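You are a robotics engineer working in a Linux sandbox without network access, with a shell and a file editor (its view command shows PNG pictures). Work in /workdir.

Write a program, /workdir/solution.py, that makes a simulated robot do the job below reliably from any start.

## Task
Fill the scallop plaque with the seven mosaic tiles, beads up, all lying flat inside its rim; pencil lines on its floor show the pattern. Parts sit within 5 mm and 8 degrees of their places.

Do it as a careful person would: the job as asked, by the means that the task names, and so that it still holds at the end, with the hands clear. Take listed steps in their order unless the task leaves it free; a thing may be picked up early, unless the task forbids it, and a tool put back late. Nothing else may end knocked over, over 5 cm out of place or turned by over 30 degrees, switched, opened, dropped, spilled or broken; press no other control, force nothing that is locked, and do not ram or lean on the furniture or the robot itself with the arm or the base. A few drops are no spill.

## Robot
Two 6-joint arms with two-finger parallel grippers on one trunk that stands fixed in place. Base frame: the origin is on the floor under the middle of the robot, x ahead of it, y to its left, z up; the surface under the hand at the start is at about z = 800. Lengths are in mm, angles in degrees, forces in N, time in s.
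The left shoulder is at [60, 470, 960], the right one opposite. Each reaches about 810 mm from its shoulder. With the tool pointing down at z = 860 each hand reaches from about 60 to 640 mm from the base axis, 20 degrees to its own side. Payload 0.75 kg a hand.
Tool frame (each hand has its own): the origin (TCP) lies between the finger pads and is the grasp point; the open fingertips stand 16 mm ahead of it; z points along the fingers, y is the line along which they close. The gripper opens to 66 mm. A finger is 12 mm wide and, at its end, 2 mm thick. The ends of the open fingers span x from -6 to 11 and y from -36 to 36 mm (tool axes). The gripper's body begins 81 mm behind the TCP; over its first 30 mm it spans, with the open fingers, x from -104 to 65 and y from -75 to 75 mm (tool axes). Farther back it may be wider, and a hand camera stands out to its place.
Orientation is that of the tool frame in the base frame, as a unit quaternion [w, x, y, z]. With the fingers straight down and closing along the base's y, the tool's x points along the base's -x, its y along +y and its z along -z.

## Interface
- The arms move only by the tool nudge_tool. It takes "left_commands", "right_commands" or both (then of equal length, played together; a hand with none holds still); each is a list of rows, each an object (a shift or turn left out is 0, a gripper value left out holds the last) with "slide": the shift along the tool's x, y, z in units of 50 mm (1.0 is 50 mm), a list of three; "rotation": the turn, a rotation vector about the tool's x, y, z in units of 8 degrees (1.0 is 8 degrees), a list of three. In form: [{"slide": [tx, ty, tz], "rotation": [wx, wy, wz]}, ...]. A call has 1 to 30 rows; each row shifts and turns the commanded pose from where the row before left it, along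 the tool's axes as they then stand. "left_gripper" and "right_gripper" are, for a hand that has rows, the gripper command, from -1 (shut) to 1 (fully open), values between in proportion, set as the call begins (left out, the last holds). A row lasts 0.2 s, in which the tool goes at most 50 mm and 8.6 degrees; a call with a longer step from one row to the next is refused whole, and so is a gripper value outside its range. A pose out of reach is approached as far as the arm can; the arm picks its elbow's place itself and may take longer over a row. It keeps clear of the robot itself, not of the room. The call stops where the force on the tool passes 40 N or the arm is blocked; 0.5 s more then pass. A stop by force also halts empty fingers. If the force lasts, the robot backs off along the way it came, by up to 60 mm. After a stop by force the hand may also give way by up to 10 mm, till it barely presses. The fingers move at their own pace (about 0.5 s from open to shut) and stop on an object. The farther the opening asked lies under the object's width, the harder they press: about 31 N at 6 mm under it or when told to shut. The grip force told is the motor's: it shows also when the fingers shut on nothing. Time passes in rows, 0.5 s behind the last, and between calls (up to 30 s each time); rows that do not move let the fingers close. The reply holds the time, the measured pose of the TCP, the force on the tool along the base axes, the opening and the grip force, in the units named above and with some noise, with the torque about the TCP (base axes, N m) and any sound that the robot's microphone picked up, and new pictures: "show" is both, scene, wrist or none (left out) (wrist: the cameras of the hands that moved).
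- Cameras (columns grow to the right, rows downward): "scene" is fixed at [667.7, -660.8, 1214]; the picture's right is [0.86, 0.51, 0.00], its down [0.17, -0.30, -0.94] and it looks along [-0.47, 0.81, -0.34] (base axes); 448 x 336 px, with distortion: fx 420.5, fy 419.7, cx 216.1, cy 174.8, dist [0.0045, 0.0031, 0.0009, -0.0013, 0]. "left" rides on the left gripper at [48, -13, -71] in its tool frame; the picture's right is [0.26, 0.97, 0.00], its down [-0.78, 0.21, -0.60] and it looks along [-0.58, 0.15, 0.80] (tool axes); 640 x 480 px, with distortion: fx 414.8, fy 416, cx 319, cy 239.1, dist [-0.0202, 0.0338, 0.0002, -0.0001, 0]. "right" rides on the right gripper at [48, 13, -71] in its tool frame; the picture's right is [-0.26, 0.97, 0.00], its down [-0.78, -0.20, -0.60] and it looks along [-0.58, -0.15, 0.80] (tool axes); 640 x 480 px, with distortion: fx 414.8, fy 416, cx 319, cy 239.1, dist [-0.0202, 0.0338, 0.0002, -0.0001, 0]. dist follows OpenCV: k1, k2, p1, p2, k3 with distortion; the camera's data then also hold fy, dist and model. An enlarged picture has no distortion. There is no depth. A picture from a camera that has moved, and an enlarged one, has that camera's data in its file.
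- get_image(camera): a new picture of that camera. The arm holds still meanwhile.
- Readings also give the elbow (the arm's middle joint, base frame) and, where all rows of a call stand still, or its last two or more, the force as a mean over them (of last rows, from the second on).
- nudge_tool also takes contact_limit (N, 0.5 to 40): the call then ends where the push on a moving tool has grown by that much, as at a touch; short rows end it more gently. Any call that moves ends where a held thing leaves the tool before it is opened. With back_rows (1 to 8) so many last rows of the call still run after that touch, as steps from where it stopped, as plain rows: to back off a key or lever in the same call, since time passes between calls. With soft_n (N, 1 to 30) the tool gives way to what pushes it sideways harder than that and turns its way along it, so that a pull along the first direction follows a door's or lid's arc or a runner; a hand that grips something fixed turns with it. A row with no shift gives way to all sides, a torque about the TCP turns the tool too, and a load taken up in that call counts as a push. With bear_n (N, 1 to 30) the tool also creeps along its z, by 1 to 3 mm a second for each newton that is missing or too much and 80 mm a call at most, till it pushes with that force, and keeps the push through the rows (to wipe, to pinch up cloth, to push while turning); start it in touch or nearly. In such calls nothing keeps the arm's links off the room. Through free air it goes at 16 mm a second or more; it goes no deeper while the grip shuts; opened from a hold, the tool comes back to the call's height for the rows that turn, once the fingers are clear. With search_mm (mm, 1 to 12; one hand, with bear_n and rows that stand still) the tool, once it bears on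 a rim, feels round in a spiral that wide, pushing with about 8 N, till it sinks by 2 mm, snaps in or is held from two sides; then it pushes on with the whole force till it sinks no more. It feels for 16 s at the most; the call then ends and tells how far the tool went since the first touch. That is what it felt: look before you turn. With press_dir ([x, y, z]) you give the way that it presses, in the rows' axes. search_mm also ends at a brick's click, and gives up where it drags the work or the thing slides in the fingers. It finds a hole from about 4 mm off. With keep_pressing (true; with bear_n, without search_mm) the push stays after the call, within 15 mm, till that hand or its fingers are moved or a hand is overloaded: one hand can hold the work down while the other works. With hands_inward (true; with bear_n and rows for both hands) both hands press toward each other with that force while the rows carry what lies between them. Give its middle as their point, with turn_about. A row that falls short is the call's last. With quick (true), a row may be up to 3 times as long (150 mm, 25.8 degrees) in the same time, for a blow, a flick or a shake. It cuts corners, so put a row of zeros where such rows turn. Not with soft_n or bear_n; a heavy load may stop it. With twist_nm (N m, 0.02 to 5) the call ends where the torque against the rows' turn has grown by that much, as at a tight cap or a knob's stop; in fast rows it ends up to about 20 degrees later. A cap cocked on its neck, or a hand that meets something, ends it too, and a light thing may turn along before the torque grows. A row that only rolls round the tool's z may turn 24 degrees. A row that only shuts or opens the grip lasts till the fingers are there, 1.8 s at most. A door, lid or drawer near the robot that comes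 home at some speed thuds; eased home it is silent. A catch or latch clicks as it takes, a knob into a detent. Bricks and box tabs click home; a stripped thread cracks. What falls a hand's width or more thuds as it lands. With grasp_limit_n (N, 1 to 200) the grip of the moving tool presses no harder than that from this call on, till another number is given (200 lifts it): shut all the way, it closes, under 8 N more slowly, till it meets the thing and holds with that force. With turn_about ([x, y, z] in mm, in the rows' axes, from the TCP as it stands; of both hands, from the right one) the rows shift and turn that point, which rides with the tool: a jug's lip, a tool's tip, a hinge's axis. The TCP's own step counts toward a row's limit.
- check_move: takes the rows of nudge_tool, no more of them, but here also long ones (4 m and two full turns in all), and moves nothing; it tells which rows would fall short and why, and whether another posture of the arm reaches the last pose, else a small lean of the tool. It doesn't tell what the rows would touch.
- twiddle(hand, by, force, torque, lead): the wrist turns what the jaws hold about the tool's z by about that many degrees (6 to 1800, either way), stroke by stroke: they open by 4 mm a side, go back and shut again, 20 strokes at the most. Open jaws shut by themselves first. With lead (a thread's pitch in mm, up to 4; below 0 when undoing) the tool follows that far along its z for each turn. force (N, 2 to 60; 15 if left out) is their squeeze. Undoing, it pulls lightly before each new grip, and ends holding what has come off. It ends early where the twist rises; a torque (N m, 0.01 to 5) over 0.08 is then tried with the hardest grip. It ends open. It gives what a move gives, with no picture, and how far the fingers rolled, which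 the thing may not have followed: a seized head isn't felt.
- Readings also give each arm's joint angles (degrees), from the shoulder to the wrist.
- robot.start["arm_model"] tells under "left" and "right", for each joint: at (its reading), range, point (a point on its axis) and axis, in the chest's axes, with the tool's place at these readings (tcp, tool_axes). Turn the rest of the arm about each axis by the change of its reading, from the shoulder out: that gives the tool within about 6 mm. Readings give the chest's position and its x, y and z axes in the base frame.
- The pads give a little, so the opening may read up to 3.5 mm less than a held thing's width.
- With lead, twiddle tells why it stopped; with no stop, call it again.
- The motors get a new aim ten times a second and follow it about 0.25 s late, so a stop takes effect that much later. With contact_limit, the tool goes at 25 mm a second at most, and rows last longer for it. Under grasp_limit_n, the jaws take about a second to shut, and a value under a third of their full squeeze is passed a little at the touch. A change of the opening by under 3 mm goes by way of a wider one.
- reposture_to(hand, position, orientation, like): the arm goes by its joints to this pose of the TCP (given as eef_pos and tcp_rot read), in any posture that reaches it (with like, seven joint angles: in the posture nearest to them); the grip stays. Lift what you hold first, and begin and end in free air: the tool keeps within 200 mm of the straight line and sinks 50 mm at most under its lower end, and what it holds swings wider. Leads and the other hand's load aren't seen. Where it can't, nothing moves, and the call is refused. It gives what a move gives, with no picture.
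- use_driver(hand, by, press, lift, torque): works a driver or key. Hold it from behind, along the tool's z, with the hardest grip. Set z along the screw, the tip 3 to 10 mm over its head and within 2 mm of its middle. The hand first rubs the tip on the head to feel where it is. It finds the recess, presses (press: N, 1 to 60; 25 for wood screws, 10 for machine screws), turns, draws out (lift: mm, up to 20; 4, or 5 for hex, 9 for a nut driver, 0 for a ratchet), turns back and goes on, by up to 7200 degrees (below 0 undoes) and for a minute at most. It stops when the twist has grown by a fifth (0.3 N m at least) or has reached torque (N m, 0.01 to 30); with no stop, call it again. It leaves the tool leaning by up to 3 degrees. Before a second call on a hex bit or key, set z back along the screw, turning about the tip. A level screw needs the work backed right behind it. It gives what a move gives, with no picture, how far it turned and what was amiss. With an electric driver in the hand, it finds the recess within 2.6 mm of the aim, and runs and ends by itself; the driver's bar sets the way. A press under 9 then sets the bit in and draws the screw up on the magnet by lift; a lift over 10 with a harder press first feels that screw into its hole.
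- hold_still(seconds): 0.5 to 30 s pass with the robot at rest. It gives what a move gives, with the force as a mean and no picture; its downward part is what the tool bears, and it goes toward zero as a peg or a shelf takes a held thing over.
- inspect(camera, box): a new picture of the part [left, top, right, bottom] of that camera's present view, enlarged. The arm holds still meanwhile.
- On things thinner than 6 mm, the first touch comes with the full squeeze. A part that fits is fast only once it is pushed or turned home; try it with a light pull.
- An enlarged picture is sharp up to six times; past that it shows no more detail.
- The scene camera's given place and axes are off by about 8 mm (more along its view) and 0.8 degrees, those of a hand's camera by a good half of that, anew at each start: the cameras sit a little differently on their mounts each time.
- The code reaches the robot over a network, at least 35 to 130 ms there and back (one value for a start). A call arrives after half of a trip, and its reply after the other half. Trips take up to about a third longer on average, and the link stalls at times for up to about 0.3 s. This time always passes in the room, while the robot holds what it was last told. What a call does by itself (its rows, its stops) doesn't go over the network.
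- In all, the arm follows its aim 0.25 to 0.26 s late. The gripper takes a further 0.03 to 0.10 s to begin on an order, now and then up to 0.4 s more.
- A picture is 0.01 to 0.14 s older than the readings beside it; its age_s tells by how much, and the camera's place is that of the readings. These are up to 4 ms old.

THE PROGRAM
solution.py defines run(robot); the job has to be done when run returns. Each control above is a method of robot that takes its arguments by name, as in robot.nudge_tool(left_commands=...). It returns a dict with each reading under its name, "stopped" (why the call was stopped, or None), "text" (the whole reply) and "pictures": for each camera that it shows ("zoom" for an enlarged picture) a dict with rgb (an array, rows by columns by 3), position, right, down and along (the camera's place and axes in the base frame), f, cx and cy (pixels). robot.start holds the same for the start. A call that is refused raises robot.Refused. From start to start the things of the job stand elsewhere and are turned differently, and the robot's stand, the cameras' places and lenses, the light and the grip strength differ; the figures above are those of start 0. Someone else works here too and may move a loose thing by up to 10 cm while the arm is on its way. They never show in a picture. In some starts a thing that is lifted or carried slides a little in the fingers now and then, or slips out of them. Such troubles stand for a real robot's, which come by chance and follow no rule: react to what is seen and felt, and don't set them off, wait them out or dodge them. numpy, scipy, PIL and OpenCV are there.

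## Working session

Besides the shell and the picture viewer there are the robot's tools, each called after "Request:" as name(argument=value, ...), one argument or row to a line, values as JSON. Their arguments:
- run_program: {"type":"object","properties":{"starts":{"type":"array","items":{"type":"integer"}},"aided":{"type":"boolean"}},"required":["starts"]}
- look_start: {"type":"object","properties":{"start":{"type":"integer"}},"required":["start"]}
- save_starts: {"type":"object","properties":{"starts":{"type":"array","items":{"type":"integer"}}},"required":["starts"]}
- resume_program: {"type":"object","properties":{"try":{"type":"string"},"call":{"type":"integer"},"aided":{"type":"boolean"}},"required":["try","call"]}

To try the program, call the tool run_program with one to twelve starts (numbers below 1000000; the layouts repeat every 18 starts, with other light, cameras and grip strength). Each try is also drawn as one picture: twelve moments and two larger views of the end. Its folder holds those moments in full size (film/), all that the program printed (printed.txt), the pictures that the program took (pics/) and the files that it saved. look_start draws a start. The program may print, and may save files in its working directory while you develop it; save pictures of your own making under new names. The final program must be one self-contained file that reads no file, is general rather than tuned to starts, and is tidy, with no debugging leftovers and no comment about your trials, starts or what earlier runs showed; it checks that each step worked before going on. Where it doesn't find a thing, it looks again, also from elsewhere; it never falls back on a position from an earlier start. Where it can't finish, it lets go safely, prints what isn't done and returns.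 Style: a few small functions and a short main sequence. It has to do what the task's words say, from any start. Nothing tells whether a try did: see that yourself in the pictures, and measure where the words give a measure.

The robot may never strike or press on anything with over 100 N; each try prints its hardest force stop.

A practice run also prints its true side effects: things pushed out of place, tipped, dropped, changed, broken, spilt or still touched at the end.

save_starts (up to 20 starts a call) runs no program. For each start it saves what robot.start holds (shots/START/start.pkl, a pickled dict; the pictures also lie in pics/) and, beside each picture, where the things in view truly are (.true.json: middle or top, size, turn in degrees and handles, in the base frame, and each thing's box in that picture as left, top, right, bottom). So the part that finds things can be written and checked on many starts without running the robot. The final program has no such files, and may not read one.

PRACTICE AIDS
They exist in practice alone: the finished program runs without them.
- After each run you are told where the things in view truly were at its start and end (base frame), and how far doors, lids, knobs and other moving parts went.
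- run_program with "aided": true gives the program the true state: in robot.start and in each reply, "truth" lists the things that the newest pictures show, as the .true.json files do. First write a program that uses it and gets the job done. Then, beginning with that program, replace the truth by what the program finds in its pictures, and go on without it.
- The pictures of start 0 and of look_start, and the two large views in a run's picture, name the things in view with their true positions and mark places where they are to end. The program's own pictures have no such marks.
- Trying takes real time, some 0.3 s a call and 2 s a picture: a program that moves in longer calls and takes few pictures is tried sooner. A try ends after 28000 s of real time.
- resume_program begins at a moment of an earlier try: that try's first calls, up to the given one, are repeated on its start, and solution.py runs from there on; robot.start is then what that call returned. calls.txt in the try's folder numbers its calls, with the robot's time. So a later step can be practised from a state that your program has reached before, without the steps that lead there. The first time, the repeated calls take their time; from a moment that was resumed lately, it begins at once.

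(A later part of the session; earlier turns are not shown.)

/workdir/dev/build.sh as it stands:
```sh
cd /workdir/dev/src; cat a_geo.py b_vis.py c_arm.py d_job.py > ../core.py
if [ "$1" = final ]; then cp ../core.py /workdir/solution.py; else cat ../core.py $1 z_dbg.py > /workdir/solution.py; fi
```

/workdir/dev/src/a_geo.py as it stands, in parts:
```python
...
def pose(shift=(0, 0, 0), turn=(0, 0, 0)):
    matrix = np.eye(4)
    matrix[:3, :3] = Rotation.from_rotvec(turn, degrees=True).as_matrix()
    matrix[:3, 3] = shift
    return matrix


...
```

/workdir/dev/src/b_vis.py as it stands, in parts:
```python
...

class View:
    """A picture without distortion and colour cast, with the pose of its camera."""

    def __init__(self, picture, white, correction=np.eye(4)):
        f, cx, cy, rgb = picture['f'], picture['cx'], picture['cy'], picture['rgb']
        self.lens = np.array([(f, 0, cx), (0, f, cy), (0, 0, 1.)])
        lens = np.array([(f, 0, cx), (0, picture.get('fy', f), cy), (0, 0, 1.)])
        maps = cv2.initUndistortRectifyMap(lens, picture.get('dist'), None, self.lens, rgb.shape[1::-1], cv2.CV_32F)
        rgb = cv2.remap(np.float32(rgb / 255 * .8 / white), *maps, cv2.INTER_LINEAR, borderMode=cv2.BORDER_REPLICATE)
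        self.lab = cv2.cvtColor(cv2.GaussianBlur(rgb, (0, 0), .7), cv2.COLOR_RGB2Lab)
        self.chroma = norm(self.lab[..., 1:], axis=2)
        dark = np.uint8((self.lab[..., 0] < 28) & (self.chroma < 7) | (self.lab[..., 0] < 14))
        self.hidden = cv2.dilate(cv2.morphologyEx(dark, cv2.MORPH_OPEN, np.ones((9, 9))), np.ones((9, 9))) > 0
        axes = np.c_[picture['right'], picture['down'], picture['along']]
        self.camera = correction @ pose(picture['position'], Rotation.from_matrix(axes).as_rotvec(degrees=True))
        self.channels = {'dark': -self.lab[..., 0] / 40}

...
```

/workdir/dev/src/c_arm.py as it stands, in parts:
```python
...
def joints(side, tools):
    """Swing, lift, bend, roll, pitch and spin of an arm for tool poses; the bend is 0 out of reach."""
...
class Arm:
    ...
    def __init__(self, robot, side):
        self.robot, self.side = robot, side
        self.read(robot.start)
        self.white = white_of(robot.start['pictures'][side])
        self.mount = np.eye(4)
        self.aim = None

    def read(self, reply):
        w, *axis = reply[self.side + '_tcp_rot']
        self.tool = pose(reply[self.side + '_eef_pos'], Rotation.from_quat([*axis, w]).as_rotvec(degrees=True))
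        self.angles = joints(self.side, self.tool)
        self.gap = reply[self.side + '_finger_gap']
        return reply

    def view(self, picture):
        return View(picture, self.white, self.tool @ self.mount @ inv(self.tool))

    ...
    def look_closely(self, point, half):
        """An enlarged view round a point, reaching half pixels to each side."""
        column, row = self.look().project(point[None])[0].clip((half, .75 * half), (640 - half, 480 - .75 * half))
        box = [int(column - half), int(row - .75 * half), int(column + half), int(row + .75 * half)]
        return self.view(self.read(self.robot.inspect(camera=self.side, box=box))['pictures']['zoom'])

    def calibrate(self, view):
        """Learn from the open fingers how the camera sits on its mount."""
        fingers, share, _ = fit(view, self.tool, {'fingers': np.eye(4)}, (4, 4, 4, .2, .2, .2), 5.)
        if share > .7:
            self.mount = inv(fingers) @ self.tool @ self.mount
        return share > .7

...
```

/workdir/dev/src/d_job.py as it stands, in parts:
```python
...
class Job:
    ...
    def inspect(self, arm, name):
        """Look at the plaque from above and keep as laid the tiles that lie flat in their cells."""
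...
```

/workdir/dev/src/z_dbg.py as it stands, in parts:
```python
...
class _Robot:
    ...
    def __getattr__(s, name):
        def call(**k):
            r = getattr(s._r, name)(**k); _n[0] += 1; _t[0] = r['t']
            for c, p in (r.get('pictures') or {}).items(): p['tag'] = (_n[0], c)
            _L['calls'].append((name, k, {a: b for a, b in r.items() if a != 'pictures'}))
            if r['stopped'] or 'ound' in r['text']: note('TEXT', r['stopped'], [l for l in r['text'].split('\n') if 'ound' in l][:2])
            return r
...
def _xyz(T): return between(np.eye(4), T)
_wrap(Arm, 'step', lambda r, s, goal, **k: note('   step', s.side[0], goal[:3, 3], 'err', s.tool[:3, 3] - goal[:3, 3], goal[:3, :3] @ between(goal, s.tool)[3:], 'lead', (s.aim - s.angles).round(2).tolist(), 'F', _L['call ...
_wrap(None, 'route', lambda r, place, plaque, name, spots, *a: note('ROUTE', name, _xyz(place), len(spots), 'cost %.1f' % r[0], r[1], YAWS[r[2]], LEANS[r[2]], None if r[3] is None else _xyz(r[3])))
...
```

```bash
cd /workdir; wc -l solution.py dev/src/*; cat runs/009_start0/trace.txt | head -20; python3 - <<'E'
import pickle
L=pickle.load(open('runs/004_start14/log.pkl','rb'))
for l in L[:6]:
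    r=l['r']; print(l['tag'],[k for k in r], {c:{k:v for k,v in p.items() if k!='rgb'} for c,p in r['pictures'].items()}); print(r['text'][:700])
    if 'zoom' in l['tag']: break
E
cat runs/009_start0/calls.txt; ls -l --time-style=full-iso runs/009_*/log.pkl runs/009_*/solution.py
```

```text
  775 solution.py
  137 dev/src/a_geo.py
  143 dev/src/b_vis.py
  221 dev/src/c_arm.py
  220 dev/src/d_job.py
   54 dev/src/z_dbg.py
 1550 total
[0 0]  locate blue [401.8 363.2 796.8  -0.8  -0.8 -19.8] 0.86
[0 0]  locate orange [377.6 432.3 794.1   0.5   0.9   3.9] 0.82
[0 0]  locate pink [524.1 441.7 795.5   0.4  -0.9  67.7] 0.80
[0 0]  locate yellow [398.5  12.6 793.5   2.    1.1  38.5] 0.78
[0 0]  locate teal [ 305.8 -138.2  792.1    0.8    2.8  -22. ] 0.83
[0 0]  locate purple [ 441.9 -136.9  786.6    1.2    1.6   -1.3] 0.67
[3 9]    step r [ 330. -470. 1040.] err [3.1 1.7 1.2] [-0.   0.3  0.1] lead [-0.35, -1.11, -0.15, -0.02, -0.11, -0.24] F [8.3, 1.4, 4.7] 66.1
[4 11]    step l [ 400.4  150.4 1071.2] err [ 1.4 -0.2 -0.4] [ 0.3 -0.2 -0.3] lead [0.06, -0.53, -0.18, -0.37, -0.19, -0.24] F [-10.3, 8.6, -6.6] 66.1
[5 11] Traceback (most recent call last):
  File "solution.py", line 772, in run
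    try: _run(_Robot(robot))
         ~~~~^^^^^^^^^^^^^^^
  File "solution.py", line 711, in run
    job.survey(2)
    ~~~~~~~~~~^^^
  File "solution.py", line 573, in survey
    self.scan(self.arms[side].look())
              ~~~~~~~~~~~~~~~~~~~~^^
  File "solution.py", line 329, in look
    return self.view(self.read(self.robot.get_image(camera=self.side))['pictures'][self.side])
away ['stopped', 'text', 't', 'left_eef_pos', 'left_tcp_rot', 'left_contact_force', 'left_wrist_torque', 'left_finger_gap', 'left_grasp_force', 'left_joint angles', 'left_elbow', 'right_eef_pos', 'right_tcp_rot', 'right_contact_force', 'right_wrist_torque', 'right_finger_gap', 'right_grasp_force', 'right_joint angles', 'right_elbow', "right joints allow a turn about the tool's z of", 'chest position', 'chest axes', 'truth', 'pictures'] {}
t: 2.8
left_eef_pos: [356.8, 394.0, 1041.6]
left_tcp_rot: [-0.004, 0.0, 1.0, 0.002]
left_contact_force: [-0.5, -0.2, 0.9]
left_wrist_torque: [0.05, 0.06, 0.06]
left_finger_gap: 65.9
left_grasp_force: 0.0
left_joint angles: [14.4, -9.5, 0.0, 104.2, 0.0, 85.9, 14.3]
left_elbow: [69.0, 467.9, 1265.9]
right_eef_pos: [250.4, -298.1, 1020.1]
right_tcp_rot: [-0.003, -0.002, 1.0, 0.003]
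right_contact_force: [4.2, 4.7, 2.3]
right_wrist_torque: [-0.11, 0.09, 0.02]
right_finger_gap: 65.9
right_grasp_force: 0.1
right_joint angles: [41.7, -18.7, 0.0, 117.0, 0.5, 81.8, 41.4]
right_elbow: [30.1, -497.1, 1263.1]
right joints allow a turn about the tool's z of: [130.0, -210.0]
chest position: [-0.0, 0.0, 960
plaque ['stopped', 'text', 't', 'left_eef_pos', 'left_tcp_rot', 'left_contact_force', 'left_mean force', 'left_wrist_torque', 'left_finger_gap', 'left_grasp_force', 'left_joint angles', 'left_elbow', 'right_eef_pos', 'right_tcp_rot', 'right_contact_force', 'right_mean force', 'right_wrist_torque', 'right_finger_gap', 'right_grasp_force', 'right_joint angles', 'right_elbow', "left joints allow a turn about the tool's z of", 'chest position', 'chest axes', 'truth', 'pictures'] {'left': {'position': array([ 242.4,  189. , 1058.9]), 'right': array([0.5841, 0.8116, 0.0086]), 'down': array([ 0.6569, -0.4789,  0.5823]), 'along': array([ 0.4768, -0.3345, -0.8129]), 'f': 414.8, 'cx': 319.0, 'cy': 239.1, 'fy': 416.0, 'dist': array([-0.0202,  0.0338,  0.0002, -0.0001,  0.    ]), 'model': 'radial', 'age_s': 0.015}}
t: 5.1
left_eef_pos: [281.8, 161.5, 986.6]
left_tcp_rot: [-0.008, 0.427, 0.904, 0.006]
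left_contact_force: [-5.3, 6.9, -2.1]
left_mean force: [-4.49, 7.49, -2.14]
left_wrist_torque: [0.17, 0.18, 0.02]
left_finger_gap: 65.9
left_grasp_force: 0.1
left_joint angles: [54.3, 6.1, 0.0, 96.5, -0.1, 78.5, 3.7]
left_elbow: [113.0, 396.1, 1251.9]
right_eef_pos: [249.8, -299.6, 1019.5]
right_tcp_rot: [-0.003, -0.001, 1.0, 0.003]
right_contact_force: [4.4, 4.8, 2.5]
right_mean force: [4.65, 4.95, 2.22]
right_wrist_torque: [-0.13, 0.07, -0.02]
right_finger_gap: 65.9
right_grasp_force: 0.1
right_joint angles: [41.5, -18.9, 0.0, 117.3, 0.5, 81.8, 41.3]
right_elbow: [28.8, -497.1, 1262.9]
left joints allow 
plaque_zoom ['stopped', 'text', '1.52 times; it has an f, cx and cy of its own', 'truth', 'pictures'] {'zoom': {'position': array([ 242.4,  189. , 1058.9]), 'right': array([0.5841, 0.8116, 0.0086]), 'down': array([ 0.6569, -0.4789,  0.5824]), 'along': array([ 0.4768, -0.3345, -0.8129]), 'f': 630.2, 'cx': 318.3, 'cy': 364.0, 'age_s': 0.018}}
1.52 times; it has an f, cx and cy of its own
1 4.3 s reposture_to
2 5.2 s reposture_to
3 9.1 s nudge_tool
4 11.1 s nudge_tool
5 11.2 s get_image
-rw-r--r-- 1 agent agent 798452 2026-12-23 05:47:26.497719329 +0000 runs/009_start0/log.pkl
-rw-r--r-- 1 agent agent  39127 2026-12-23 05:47:11.036730713 +0000 runs/009_start0/solution.py
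-rw-r--r-- 1 agent agent 853438 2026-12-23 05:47:28.949093347 +0000 runs/009_start9/log.pkl
-rw-r--r-- 1 agent agent  39127 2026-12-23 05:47:11.813802356 +0000 runs/009_start9/solution.py
```

```bash
cd /workdir/dev/src; python3 - <<'E'
s=open('b_vis.py').read()
s=s.replace('''class View:''','''def camera_of(picture):
    axes = np.c_[picture['right'], picture['down'], picture['along']]
    return pose(picture['position'], Rotation.from_matrix(axes).as_rotvec(degrees=True))


class View:''')
s=s.replace('''        axes = np.c_[picture['right'], picture['down'], picture['along']]
        self.camera = correction @ pose(picture['position'], Rotation.from_matrix(axes).as_rotvec(degrees=True))
''','''        self.camera = correction @ camera_of(picture)
''')
open('b_vis.py','w').write(s)
s=open('c_arm.py').read()
s=s.replace('''        self.mount = np.eye(4)
''','''        self.mount = inv(self.tool) @ camera_of(robot.start['pictures'][side])
        self.mount_error = np.eye(4)
''')
s=s.replace('''        return View(picture, self.white, self.tool @ self.mount @ inv(self.tool))''','''        self.tool = camera_of(picture) @ inv(self.mount)
        self.angles = joints(self.side, self.tool)
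        return View(picture, self.white, self.tool @ self.mount_error @ inv(self.tool))''')
s=s.replace("self.read(self.robot.get_image(camera=self.side))","self.robot.get_image(camera=self.side)").replace("self.read(self.robot.inspect(camera=self.side, box=box))","self.robot.inspect(camera=self.side, box=box)")
s=s.replace("self.mount = inv(fingers) @ self.tool @ self.mount","self.mount_error = inv(fingers) @ self.tool @ self.mount_error")
open('c_arm.py','w').write(s)
s=open('z_dbg.py').read()
s=s.replace("_t[0] = r['t']","_t[0] = r.get('t', _t[0])").replace("_L['calls'][-1][2][s.side + '_contact_force']","_L['calls'][-1][2].get(s.side + '_contact_force')")
open('z_dbg.py','w').write(s)
E
sh ../build.sh
```

```text
(no output)
```

Request:
run_program(
  starts=[0,9,7,3],
)

```text
start 0: the program ran to its end; ended at 111 s after 122 calls; force stops 0; side effects: mo yellow is still touched; picture: runs/010_start0/film.png
truly, at the start (base frame, mm): scallop plaque middle [423.0, 157.0, 811.0], turned 7.0 degrees; yellow mosaic tile middle [404.0, 8.0, 812.0], turned 39.0 degrees; teal mosaic tile middle [312.0, -146.0, 812.0], turned -21.0 degrees; pink mosaic tile middle [536.0, 437.0, 812.0], turned 65.0 degrees; blue mosaic tile middle [412.0, 355.0, 812.0], turned -22.0 degrees; purple mosaic tile middle [444.0, -137.0, 812.0], turned -1.0 degrees; green mosaic tile middle [313.0, 304.0, 812.0], turned 2.0 degrees; orange mosaic tile middle [389.0, 439.0, 812.0], turned 1.0 degrees; cream chipboard tag middle [655.0, 300.0, 801.0], turned -94.0 degrees; dark tag with a powdered star middle [655.0, 395.0, 801.0], turned -81.0 degrees
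truly, at the end (base frame, mm): scallop plaque middle [423.0, 157.0, 811.0], turned 7.0 degrees; yellow mosaic tile middle [429.0, 117.0, 836.0], turned 7.0 degrees; teal mosaic tile middle [312.0, -146.0, 812.0], turned -21.0 degrees; pink mosaic tile middle [536.0, 437.0, 812.0], turned 65.0 degrees; blue mosaic tile middle [412.0, 355.0, 812.0], turned -22.0 degrees; purple mosaic tile middle [444.0, -137.0, 812.0], turned -1.0 degrees; green mosaic tile middle [313.0, 304.0, 812.0], turned 2.0 degrees; orange mosaic tile middle [389.0, 439.0, 812.0], turned 1.0 degrees; cream chipboard tag middle [655.0, 300.0, 801.0], turned -94.0 degrees; printed sheet of ice creams middle [712.0, 17.0, 801.0], its own corners [[663.0, 59.0, 800.0], [661.0, -21.0, 800.0], [761.0, -24.0, 800.0], [763.0, 56.0, 800.0]], 100% lying open; glue cap middle [560.0, -450.0, 813.0], turned -90.0 degrees; bottle of craft glue middle [626.0, -536.0, 887.0], turned -70.0 degrees; dark tag with a powdered star middle [655.0, 395.0, 801.0], turned -81.0 degrees; silver filigree bead middle [642.0, -438.0, 828.0], turned 137.0 degrees; pearl middle [647.0, -450.0, 824.0], turned -10.0 degrees; pearl middle [656.0, -472.0, 827.0], turned 71.0 degrees
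the yellow tile does not go in
laid [] missing []
calls 122 robot s 110.8 real s 178 cpu 12

start 9: the program ran to its end; ended at 343 s after 410 calls; force stops 0; side effects: mo blue is still touched; picture: runs/010_start9/film.png
truly, at the start (base frame, mm): scallop plaque middle [317.0, 143.0, 811.0], turned -80.0 degrees; yellow mosaic tile middle [409.0, -68.0, 812.0], turned 124.0 degrees; teal mosaic tile middle [351.0, -162.0, 812.0], turned 101.0 degrees; pink mosaic tile middle [243.0, 331.0, 812.0], turned -121.0 degrees; blue mosaic tile middle [472.0, 119.0, 812.0], turned 99.0 degrees; purple mosaic tile middle [268.0, -18.0, 812.0], turned 65.0 degrees; green mosaic tile middle [352.0, 392.0, 812.0], turned 74.0 degrees; orange mosaic tile middle [466.0, 245.0, 812.0], turned 9.0 degrees; printed sheet of ice creams middle [662.0, -33.0, 801.0], its own corners [[613.0, 9.0, 800.0], [611.0, -71.0, 800.0], [711.0, -74.0, 800.0], [713.0, 6.0, 800.0]], 100% lying open; cream chipboard tag middle [605.0, 250.0, 801.0], turned -94.0 degrees; pale pink flower middle [698.0, -215.0, 827.0], turned -90.0 degrees; periwinkle daisy middle [743.0, -100.0, 818.0], turned -61.0 degrees; mint daisy middle [746.0, -72.0, 813.0], turned -61.0 degrees
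truly, at the end (base frame, mm): scallop plaque middle [311.0, 148.0, 811.0], turned -81.0 degrees; yellow mosaic tile middle [268.0, 142.0, 828.0], turned -82.0 degrees; teal mosaic tile middle [293.0, 198.0, 828.0], turned -82.0 degrees; pink mosaic tile middle [243.0, 331.0, 812.0], turned -121.0 degrees; blue mosaic tile middle [304.0, 100.0, 830.0], turned -81.0 degrees; purple mosaic tile middle [268.0, -18.0, 812.0], turned 65.0 degrees; green mosaic tile middle [352.0, 392.0, 812.0], turned 74.0 degrees; orange mosaic tile middle [466.0, 245.0, 812.0], turned 9.0 degrees; glue cap middle [510.0, -500.0, 813.0], turned -90.0 degrees; bottle of craft glue middle [576.0, -586.0, 887.0], turned -70.0 degrees; cream chipboard tag middle [605.0, 250.0, 801.0], turned -94.0 degrees; silver filigree bead middle [592.0, -488.0, 828.0], turned 137.0 degrees; pearl middle [594.0, -511.0, 825.0], turned -19.0 degrees; pearl middle [594.0, -524.0, 827.0], turned 66.0 degrees; pearl middle [597.0, -500.0, 824.0], turned -10.0 degrees; pearl middle [608.0, -496.0, 829.0], turned 18.0 degrees
truly, parts that move: switch of the heat tool slides from 0 (shut) to 10 (open) mm: 0 at the start, 0 to 0 on the way, 0 at the end
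the blue tile does not go in
laid ['yellow', 'teal'] missing []
calls 410 robot s 342.9 real s 594 cpu 36

start 7: the program ran to its end; ended at 38 s after 20 calls; force stops 0; side effects: none; picture: runs/010_start7/film.png
truly, at the start (base frame, mm): scallop plaque middle [348.0, -4.0, 811.0], turned -18.0 degrees; yellow mosaic tile middle [268.0, -172.0, 812.0], turned 175.0 degrees; teal mosaic tile middle [279.0, -247.0, 812.0], turned -72.0 degrees; pink mosaic tile middle [250.0, 318.0, 812.0], turned 73.0 degrees; blue mosaic tile middle [412.0, 245.0, 812.0], turned -56.0 degrees; purple mosaic tile middle [374.0, -216.0, 812.0], turned 73.0 degrees; green mosaic tile middle [310.0, 176.0, 812.0], turned -86.0 degrees; orange mosaic tile middle [465.0, 362.0, 812.0], turned 79.0 degrees; dark tag with a powdered star middle [605.0, 295.0, 801.0], turned -81.0 degrees; cream chipboard tag middle [605.0, 200.0, 801.0], turned -94.0 degrees; printed sheet of ice creams middle [662.0, -83.0, 801.0], its own corners [[613.0, -41.0, 800.0], [611.0, -121.0, 800.0], [711.0, -124.0, 800.0], [713.0, -44.0, 800.0]], 100% lying open; pale pink flower middle [698.0, -265.0, 827.0], turned -90.0 degrees
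truly, at the end (base frame, mm): scallop plaque middle [348.0, -4.0, 811.0], turned -18.0 degrees; yellow mosaic tile middle [268.0, -172.0, 812.0], turned 175.0 degrees; teal mosaic tile middle [279.0, -247.0, 812.0], turned -72.0 degrees; pink mosaic tile middle [250.0, 318.0, 812.0], turned 73.0 degrees; blue mosaic tile middle [412.0, 245.0, 812.0], turned -56.0 degrees; purple mosaic tile middle [374.0, -216.0, 812.0], turned 73.0 degrees; green mosaic tile middle [310.0, 176.0, 812.0], turned -86.0 degrees; orange mosaic tile middle [465.0, 362.0, 812.0], turned 79.0 degrees; printed sheet of ice creams middle [662.0, -83.0, 801.0], its own corners [[613.0, -41.0, 800.0], [611.0, -121.0, 800.0], [711.0, -124.0, 800.0], [713.0, -44.0, 800.0]], 100% lying open; periwinkle daisy middle [743.0, -150.0, 818.0], turned -61.0 degrees; mint daisy middle [746.0, -122.0, 813.0], turned -61.0 degrees; cream chipboard tag middle [605.0, 200.0, 801.0], turned -94.0 degrees; dark tag with a powdered star middle [605.0, 295.0, 801.0], turned -81.0 degrees; blush flower middle [769.0, -133.0, 808.0], turned -61.0 degrees; blush flower middle [767.0, -161.0, 813.0], turned -61.0 degrees; periwinkle daisy middle [783.0, -109.0, 813.0], turned -61.0 degrees
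truly, parts that move: switch of the heat tool slides from 0 (shut) to 10 (open) mm: 0 at the start, 0 to 0 on the way, 0 at the end
laid [] missing ['yellow']
calls 20 robot s 37.6 real s 51 cpu 10

start 3: the program ran to its end; ended at 34 s after 20 calls; force stops 0; side effects: none; picture: runs/010_start3/film.png
truly, at the start (base frame, mm): scallop plaque middle [473.0, 83.0, 811.0], turned -91.0 degrees; yellow mosaic tile middle [420.0, -61.0, 812.0], turned 11.0 degrees; teal mosaic tile middle [426.0, -262.0, 812.0], turned 147.0 degrees; pink mosaic tile middle [558.0, 252.0, 812.0], turned -74.0 degrees; blue mosaic tile middle [595.0, 41.0, 812.0], turned -92.0 degrees; purple mosaic tile middle [534.0, -234.0, 812.0], turned 137.0 degrees; green mosaic tile middle [415.0, 255.0, 812.0], turned 176.0 degrees; orange mosaic tile middle [548.0, 339.0, 812.0], turned 114.0 degrees; cream chipboard tag middle [755.0, 200.0, 801.0], turned -94.0 degrees; dark tag with a powdered star middle [755.0, 295.0, 801.0], turned -81.0 degrees
truly, at the end (base frame, mm): scallop plaque middle [473.0, 83.0, 811.0], turned -91.0 degrees; yellow mosaic tile middle [420.0, -61.0, 812.0], turned 11.0 degrees; teal mosaic tile middle [426.0, -262.0, 812.0], turned 147.0 degrees; pink mosaic tile middle [558.0, 252.0, 812.0], turned -74.0 degrees; blue mosaic tile middle [595.0, 41.0, 812.0], turned -92.0 degrees; purple mosaic tile middle [534.0, -234.0, 812.0], turned 137.0 degrees; green mosaic tile middle [415.0, 255.0, 812.0], turned 176.0 degrees; orange mosaic tile middle [548.0, 339.0, 812.0], turned 114.0 degrees; printed sheet of ice creams middle [812.0, -83.0, 801.0], its own corners [[763.0, -41.0, 800.0], [761.0, -121.0, 800.0], [861.0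, -124.0, 800.0], [863.0, -44.0, 800.0]], 100% lying open
laid [] missing ['teal']
calls 20 robot s 34.0 real s 47 cpu 7
```

```bash
cd /workdir; cut -c1-190 runs/010_start0/trace.txt | head -90
```

```text
[0 0]  locate blue [401.8 363.2 796.8  -0.8  -0.8 -19.8] 0.86
[0 0]  locate orange [377.6 432.3 794.1   0.5   0.9   3.9] 0.82
[0 0]  locate pink [524.1 441.7 795.5   0.4  -0.9  67.7] 0.80
[0 0]  locate yellow [398.5  12.6 793.5   2.    1.1  38.5] 0.78
[0 0]  locate teal [ 305.8 -138.2  792.1    0.8    2.8  -22. ] 0.83
[0 0]  locate purple [ 441.9 -136.9  786.6    1.2    1.6   -1.3] 0.67
[3 10]    step r [ 330. -470. 1040.] err [3.8 1.8 1.8] [ 0.1  0.3 -0.1] lead [-0.3, -1.14, -0.11, -0.13, -0.12, -0.41] F [8.3, 1.5, 4.7] 66.1
[4 12]    step l [ 400.4  150.4 1071.2] err [ 1.4  0.  -0.9] [ 0.4  0.1 -0.2] lead [-0.01, -0.74, 0.04, -0.21, -0.41, -0.11] F [-10.1, 8.8, -6.1] 66.1
[5 12]  locate plaque [414.4 157.3 800.8  -0.3   1.8   9.1] 0.93
[6 14]    step l [ 400.1  380.5 1071.2] err [ 2.8 -1.7 -5.1] [-0.1  1.2 -0.1] lead [0.15, -1.91, 0.3, 0.02, -0.46, 0.01] F [9.6, -0.2, 3.3] 66.1
[7 14]  locate green [307.1 295.3 802.9  -0.9   2.1   4.2] 0.82
[8 18]    step l [ 330.  470. 1040.] err [ 0.5 -1.1  0.7] [-0.2 -0.6  0.3] lead [0.26, -1.57, 0.1, 0.21, 0.05, 0.37] F [7.2, -0.1, 3.7] 66.1
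[9 21]    step r [ 379.9 -159.5 1071.2] err [ 0.6 -2.   4.1] [ 0.4 -0.  -0.2] lead [0.03, -0.79, 0.2, -0.36, -0.39, -0.25] F [-9.1, -11.4, -8.4] 66.1
[11 23]    step r [ 380.   -71.8 1045.5] err [ 1.3 -1.7  3.2] [ 0.1 -0.8  0.4] lead [-0.02, -0.34, 0.04, 0.23, -0.09, 0.24] F [2.1, 3.6, 4.6] 66.1
[12 23] ROUTE yellow [398.5  12.6 800.    0.    0.   38.5] 16 cost 3.1 left 270 -9 None
[13 27]    step r [ 330. -470. 1040.] err [ 2.   2.  -5.1] [0.3 1.  0.5] lead [-0.21, -1.63, 0.33, -0.18, -0.08, 0.43] F [7.2, 0.8, 3.7] 66.1
[14 31]    step l [375.7  41.3 916.2] err [-1.6  8.   6.5] [ 0.2 -0.3 -0.3] lead [-0.04, 0.3, -1.82, -0.02, 0.13, -0.22] F [-6.9, 9.7, 0.0] 66.1
[15 32]    step l [375.7  41.3 916.2] err [ 0.3 -1.  -0.1] [ 0.  -0.2  0.2] lead [0.07, 0.14, -1.57, -0.25, 0.12, 0.11] F [-7.0, 9.8, -1.1] 66.1
[16 32]  locate yellow [407.2   9.2 796.5   0.3   1.7  41.8] 0.84
[17 34]    step l [408.9   8.3 849.7] err [ 0.2 -2.2 -1.4] [-0.2 -0.1 -0.6] lead [0.14, -0.17, -1.35, -0.13, 0.51, -0.53] F [-9.8, 12.2, 0.1] 66.1
[18 34]  locate yellow [406.7   8.8 799.2   1.    1.5  42.1] 0.77
[19 35]    step l [408.4   7.6 846.4] err [ 1.3 -0.5  0.3] [-0.4  0.1  0.6] lead [-0.02, -0.28, -1.09, 0.18, 0.57, -0.1] F [-9.2, 11.4, 0.0] 37.1
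[20 36]    step l [408.4   7.6 830.4] err [ 3.4 -1.3  4.5] [-0.4 -0.2  0.6] lead [-0.22, -0.31, -0.19, 0.23, 0.2, 0.29] F [2.0, -2.1, 3.9] 37.1
[21 36]    step l [408.4   7.6 826.4] err [ 0.8  0.9 -0.7] [ 0.2 -0.  -0. ] lead [-0.3, -0.41, -0.15, 0.1, 0.11, 0.24] F [2.1, -2.1, 3.0] 37.1
[22 36]  locate yellow [407.    9.6 799.2   1.    1.4  42.1] 0.72
[24 40]    step l [408.7   8.2 887. ] err [ -5.8   6.4 -27.6] [ 2.3  1.7 -0.2] lead [-0.19, -2.18, -2.09, 0.18, 0.86, 0.05] F [-0.4, 1.2, -5.1] 16.4
[25 41]    step l [408.7   8.2 887. ] err [-0.3 -1.2  0.1] [ 0.5  0.2 -0.1] lead [-0.05, -2.86, -0.78, 0.03, -0.25, 0.12] F [-1.8, 1.1, -5.9] 16.4
[26 41]  hold yellow bead [2.5 0.1 8.4] axis [-8.5 -0.7] yaw 90.2 0.69 144
[26 41] ENTRY yellow [ 0.   3.5 -0. ] clear 2.98
[27 43]    step l [422.6 113.2 893.1] err [ 2.8 -3.7  6.2] [-0.6 -0.9 -0. ] lead [0.1, -2.58, -0.03, -0.13, -0.05, 0.19] F [9.6, -9.5, -1.1] 16.4
[28 44]    step l [422.6 113.2 893.1] err [ 1.6 -1.4  4.4] [-0.4 -0.5 -0.2] lead [0.08, -2.32, 0.35, -0.11, -0.09, -0.05] F [7.6, -7.0, -1.9] 16.4
[29 44]  hold yellow bead [2.5 0.3 8.5] axis [-8.5 -0. ] yaw 89.8 0.57 144
[29 44]  track yellow [-5.5  1.1 56.3 -0.7 -1.  -1.5] clear -2.7 plaque [418.7 159.3 800.3   0.2   1.3  10. ] 0.62 216
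[30 46]    step l [429.  115.2 871.3] err [-0.4 -0.5 16.5] [-1.  -1.3 -0.3] lead [0.2, -0.11, -0.19, -0.27, -0.2, -0.08] F [0.1, -1.4, 2.8] 16.4
[31 47]    step l [429.  115.2 871.3] err [-0.6  1.7 -3.2] [0.1 0.2 0. ] lead [0.06, -0.22, -0.65, -0.16, 0.1, -0.27] F [-2.5, 2.6, 2.3] 16.4
[32 48]    step l [429.  115.2 871.3] err [-0.5  1.4 -2.9] [0.2 0.3 0.1] lead [-0.05, -0.42, -0.87, -0.06, 0.15, -0.32] F [-8.3, 7.5, -0.9] 16.4
[33 48]  hold yellow bead [2.5 0.3 8.5] axis [-8.7  0.1] yaw 89.8 0.60 145
[33 48]  track yellow [-1.4  5.3 27.1  0.5  0.4  0. ] clear 3.1 plaque [419.6 159.3 800.3   0.1   1.3  10. ] 0.87 206
[34 49]    step l [429.5 115.4 855.3] err [ 3.1 -2.8  6.5] [-0.2 -0.4  0.4] lead [0.03, -0.32, 0.28, -0.34, -0.55, 0.34] F [2.2, -1.0, 3.1] 16.4
[35 50]    step l [429.5 115.4 855.3] err [-0.1 -0.5 -1.2] [-0.2 -0.2 -0.1] lead [0.09, -0.3, -0.04, -0.33, 0.02, 0.24] F [1.6, -1.7, 3.6] 16.4
[36 50]  hold yellow bead [2.5 0.3 8.5] axis [-8.8  0.1] yaw 89.8 0.57 144
[36 50]  track yellow [-0.6  2.9 12.6 -0.  -0.2 -0.1] clear 2.2 plaque [419.8 159.5 800.1   0.1   1.3  10.1] 0.82 209
[37 51]    step l [429.6 115.6 850.1] err [-1.2 -0.2  0.2] [-0.2  0.4 -0.1] lead [0.07, -0.26, -0.15, 0.08, -0.12, -0.06] F [-0.3, -1.2, 4.0] 16.4
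[38 52]    step l [429.6 115.6 850.1] err [-1.   0.8 -2.5] [ 0.3  0.4 -0.2] lead [0.05, -0.56, -0.12, 0.12, -0.39, -0.28] F [-5.8, 5.7, 0.8] 16.4
[39 53]    step l [429.6 115.6 850.1] err [-0.1  0.6 -2.5] [0.2 0.3 0.1] lead [-0.01, -0.86, -0.1, 0.17, -0.4, -0.24] F [-1.2, 1.3, 1.0] 16.4
[40 53]  hold yellow bead [2.5 0.3 8.4] axis [-8.9  0.1] yaw 89.9 0.57 145
[40 53]  track yellow [-0.3  4.8  6.4  0.3  0.2  0.2] clear 3.5 plaque [420.2 158.8 800.    0.1   1.2  10. ] 0.77 167
[41 54]    step l [429.9 114.8 850. ] err [-0.2  1.3 -2.4] [0.1 0.2 0.3] lead [-0.06, -1.02, -0.33, 0.12, -0.18, -0.05] F [-1.3, 1.6, -0.5] 16.4
[42 55]    step l [429.9 114.8 850. ] err [-0.5  1.4 -2.3] [0.2 0.3 0.2] lead [-0.14, -1.16, -0.54, 0.12, -0.14, 0.11] F [-6.6, 4.7, -1.8] 16.4
[43 56]    step l [429.9 114.8 850. ] err [-0.4  1.1 -2. ] [ 0.1  0.2 -0.1] lead [-0.2, -1.27, -0.76, 0.14, -0.04, -0.04] F [-3.7, 4.1, -2.4] 16.4
[44 56]  hold yellow bead [2.5 0.3 8.4] axis [-8.8  0.1] yaw 89.9 0.60 145
[44 56]  track yellow [-0.2  4.6  6.9  0.2  0.1 -0. ] clear 3.5 plaque [420.  158.9 799.8   0.1   1.2   9.9] 0.77 167
[45 57]    step l [429.7 114.9 849.9] err [-0.1 -0.8 -0.1] [ 0.3 -0.  -0.1] lead [-0.02, -1.5, -0.37, -0.18, -0.42, 0.14] F [1.6, 0.3, -1.5] 16.4
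[46 58]    step l [429.7 114.9 849.9] err [ 0.9 -2.4 -0.1] [-0.2 -0.6 -0.1] lead [0.23, -1.6, -0.22, -0.46, 0.09, 0.36] F [6.2, -5.8, -0.3] 16.4
[47 58]    step l [429.7 114.9 849.9] err [ 0.2 -1.2 -0.2] [-0.1  0.  -0. ] lead [0.28, -1.74, -0.01, -0.34, 0.1, 0.31] F [2.9, -3.7, -2.9] 16.4
[48 58]  hold yellow bead [2.5 0.3 8.4] axis [-8.9  0.1] yaw 89.8 0.60 145
[48 58]  track yellow [-0.1  1.7  8.2 -0.   0.1 -0.2] clear 1.7 plaque [419.8 159.3 800.4   0.    1.2  10. ] 0.81 188
[49 60]    step l [429.4 115.4 840.5] err [-0.6 -0.2  4.8] [-0.2 -0.  -0.2] lead [0.28, -1.18, -0.04, -0.13, -0.28, 0.03] F [6.1, -5.1, 0.3] 16.4
[50 60]  hold yellow bead [2.5 0.3 8.4] axis [-8.8  0.1] yaw 89.9 0.58 145
[50 60]  track yellow [-0.9  3.5  4.1 -0.3 -0.  -0. ] clear 2.3 plaque [420.2 159.1 800.    0.1   1.2  10. ] 0.78 161
[51 61]    step l [430.1 115.2 855. ] err [ -3.1   3.1 -10.3] [0.3 0.8 0. ] lead [0.14, -1.78, -1.14, 0.19, 0.59, -0.21] F [-2.6, 1.3, -4.4] 16.4
[52 62]    step l [430.1 115.2 855. ] err [-0.8  0.8 -3.6] [ 0.1  0.7 -0.1] lead [-0.02, -2.27, -1.0, 0.64, 0.26, -0.59] F [-2.8, 2.2, -4.6] 16.4
[53 63]    step l [430.1 115.2 855. ] err [ 1.4  1.6 -1.4] [0.5 0.1 0.2] lead [-0.15, -2.63, -0.6, 0.25, -0.2, -0.29] F [2.7, -1.9, -4.3] 16.4
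[54 63]  hold yellow bead [2.5 0.3 8.5] axis [-9.1  0.2] yaw 89.8 0.61 145
[54 63]  track yellow [ 1.8  5.5 12.3  0.9  0.1  0.3] clear 2.9 plaque [420.4 158.3 800.7  -0.    1.2   9.9] 0.78 172
[55 64]    step l [430.  114.5 850.9] err [ 3.5 -0.7  3.2] [-0.  -0.6  0.5] lead [-0.15, -2.6, 0.11, -0.27, -0.36, 0.45] F [10.0, -8.4, -2.2] 16.4
[56 65]    step l [430.  114.5 850.9] err [-0.1 -0.3  0.6] [ 0.  -0.2 -0.2] lead [-0.05, -2.49, 0.05, -0.47, -0.27, 0.38] F [8.9, -8.2, -1.9] 16.4
[57 65]    step l [430.  114.5 850.9] err [-0.5 -0.6  0.7] [-0.1 -0.1 -0.2] lead [0.01, -2.35, -0.05, -0.39, -0.18, 0.23] F [4.1, -3.9, -4.0] 16.4
[58 65]  hold yellow bead [2.5 0.3 8.5] axis [-9.   0.1] yaw 89.8 0.59 145
[58 65]  track yellow [-0.5  1.8  9.9 -0.2 -0.2 -0.4] clear 1.6 plaque [419.6 159.3 800.2  -0.1   1.3  10.1] 0.83 209
[59 67]    step l [429.4 115.5 850.4] err [-0.9 -1.5  1.3] [-0.2 -0.1 -0.1] lead [0.2, -2.15, -0.22, -0.27, 0.01, 0.21] F [4.8, -5.5, -2.2] 16.4
[60 68]    step l [429.4 115.5 850.4] err [-0.3 -0.5  1.3] [-0.2  0.1 -0.1] lead [0.16, -2.02, -0.2, 0.04, -0.07, -0.08] F [1.9, -2.6, -2.8] 16.4
[61 68]    step l [429.4 115.5 850.4] err [0.3 0.3 1.2] [-0.1 -0.   0.2] lead [0.11, -1.88, -0.22, 0.06, -0.11, 0.07] F [2.2, -1.8, -2.3] 16.4
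[62 68]  hold yellow bead [2.5 0.3 8.5] axis [-9.1  0.1] yaw 89.9 0.60 145
[62 68]  track yellow [-0.1  4.3 10.4  0.   0.   0.3] clear 3.3 plaque [420.  159.  800.1   0.    1.3  10. ] 0.79 165
[63 70]    step l [429.8 115.2 850.3] err [-0.1  0.7  1.5] [ 0.  -0.   0.4] lead [0.07, -1.62, -0.36, -0.02, -0.24, 0.42] F [-3.3, 2.3, -2.9] 16.4
[64 71]    step l [429.8 115.2 850.3] err [0.2 0.4 2.2] [-0.  -0.1  0.1] lead [0.04, -1.33, -0.41, -0.1, -0.35, 0.5] F [-5.6, 4.5, -2.9] 16.4
[65 71]    step l [429.8 115.2 850.3] err [0.3 0.2 2.5] [-0.1 -0.1 -0.1] lead [-0.02, -1.07, -0.37, -0.04, -0.55, 0.32] F [-6.4, 5.2, -0.8] 16.4
[66 71]  hold yellow bead [2.5 0.3 8.5] axis [-9.   0.1] yaw 89.8 0.59 145
[66 71]  track yellow [ 0.3  3.  11.1 -0.2 -0.1 -0.2] clear 2.3 plaque [419.9 159.5 800.3  -0.    1.2  10. ] 0.81 182
[67 73]    step l [429.4 115.7 840.5] err [ 4.  -3.1  9.3] [-1.1 -1.  -0.1] lead [-0.09, -0.33, 0.09, 0.09, -0.31, 0.1] F [1.5, -2.0, 3.2] 16.4
[68 73]  hold yellow bead [2.6 0.3 8.3] axis [-8.9 -0.1] yaw 89.9 0.56 156
[68 73]  track yellow [ 3.6 -0.6  8.4 -1.2 -1.1 -0.1] clear -2.4 plaque [419.6 159.4 800.4  -0.1   1.2  10.1] 0.82 211
[69 74]    step l [429.6 115.6 855.5] err [-2.5  1.5 -6.7] [ 0.3  0.5 -0.1] lead [-0.04, -0.68, -0.64, 0.22, 0.18, -0.2] F [-6.2, 5.2, -0.5] 16.4
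[70 75]    step l [429.6 115.6 855.5] err [-1.1  0.  -2.5] [ 0.4  0.6 -0.1] lead [-0.0, -1.18, -0.23, 0.29, -0.45, -0.25] F [-6.4, 6.4, -1.7] 16.4
[71 76]    step l [429.6 115.6 855.5] err [ 0.6 -0.4 -2.1] [0.3 0.2 0.1] lead [0.04, -1.7, 0.3, 0.09, -0.81, 0.06] F [0.7, -1.3, -0.8] 16.4
[72 76]  hold yellow bead [2.5 0.3 8.5] axis [-8.9  0.1] yaw 89.8 0.59 145
[72 76]  track yellow [ 0.2  3.3 11.7  0.3  0.4 -0. ] clear 2.7 plaque [419.7 159.2 800.4  -0.1   1.2  10.1] 0.82 184
[73 77]    step l [429.5 115.5 850.6] err [ 1.1  0.4 -1.6] [-0.  -0.2  0.2] lead [0.0, -1.75, 0.04, -0.05, -0.25, 0.19] F [7.7, -5.3, 0.1] 16.4
[74 78]    step l [429.5 115.5 850.6] err [ 0.8  0.4 -1.7] [-0.  -0.2  0.2] lead [-0.03, -1.84, -0.17, -0.19, 0.23, 0.35] F [4.7, -3.2, -1.3] 16.4
```

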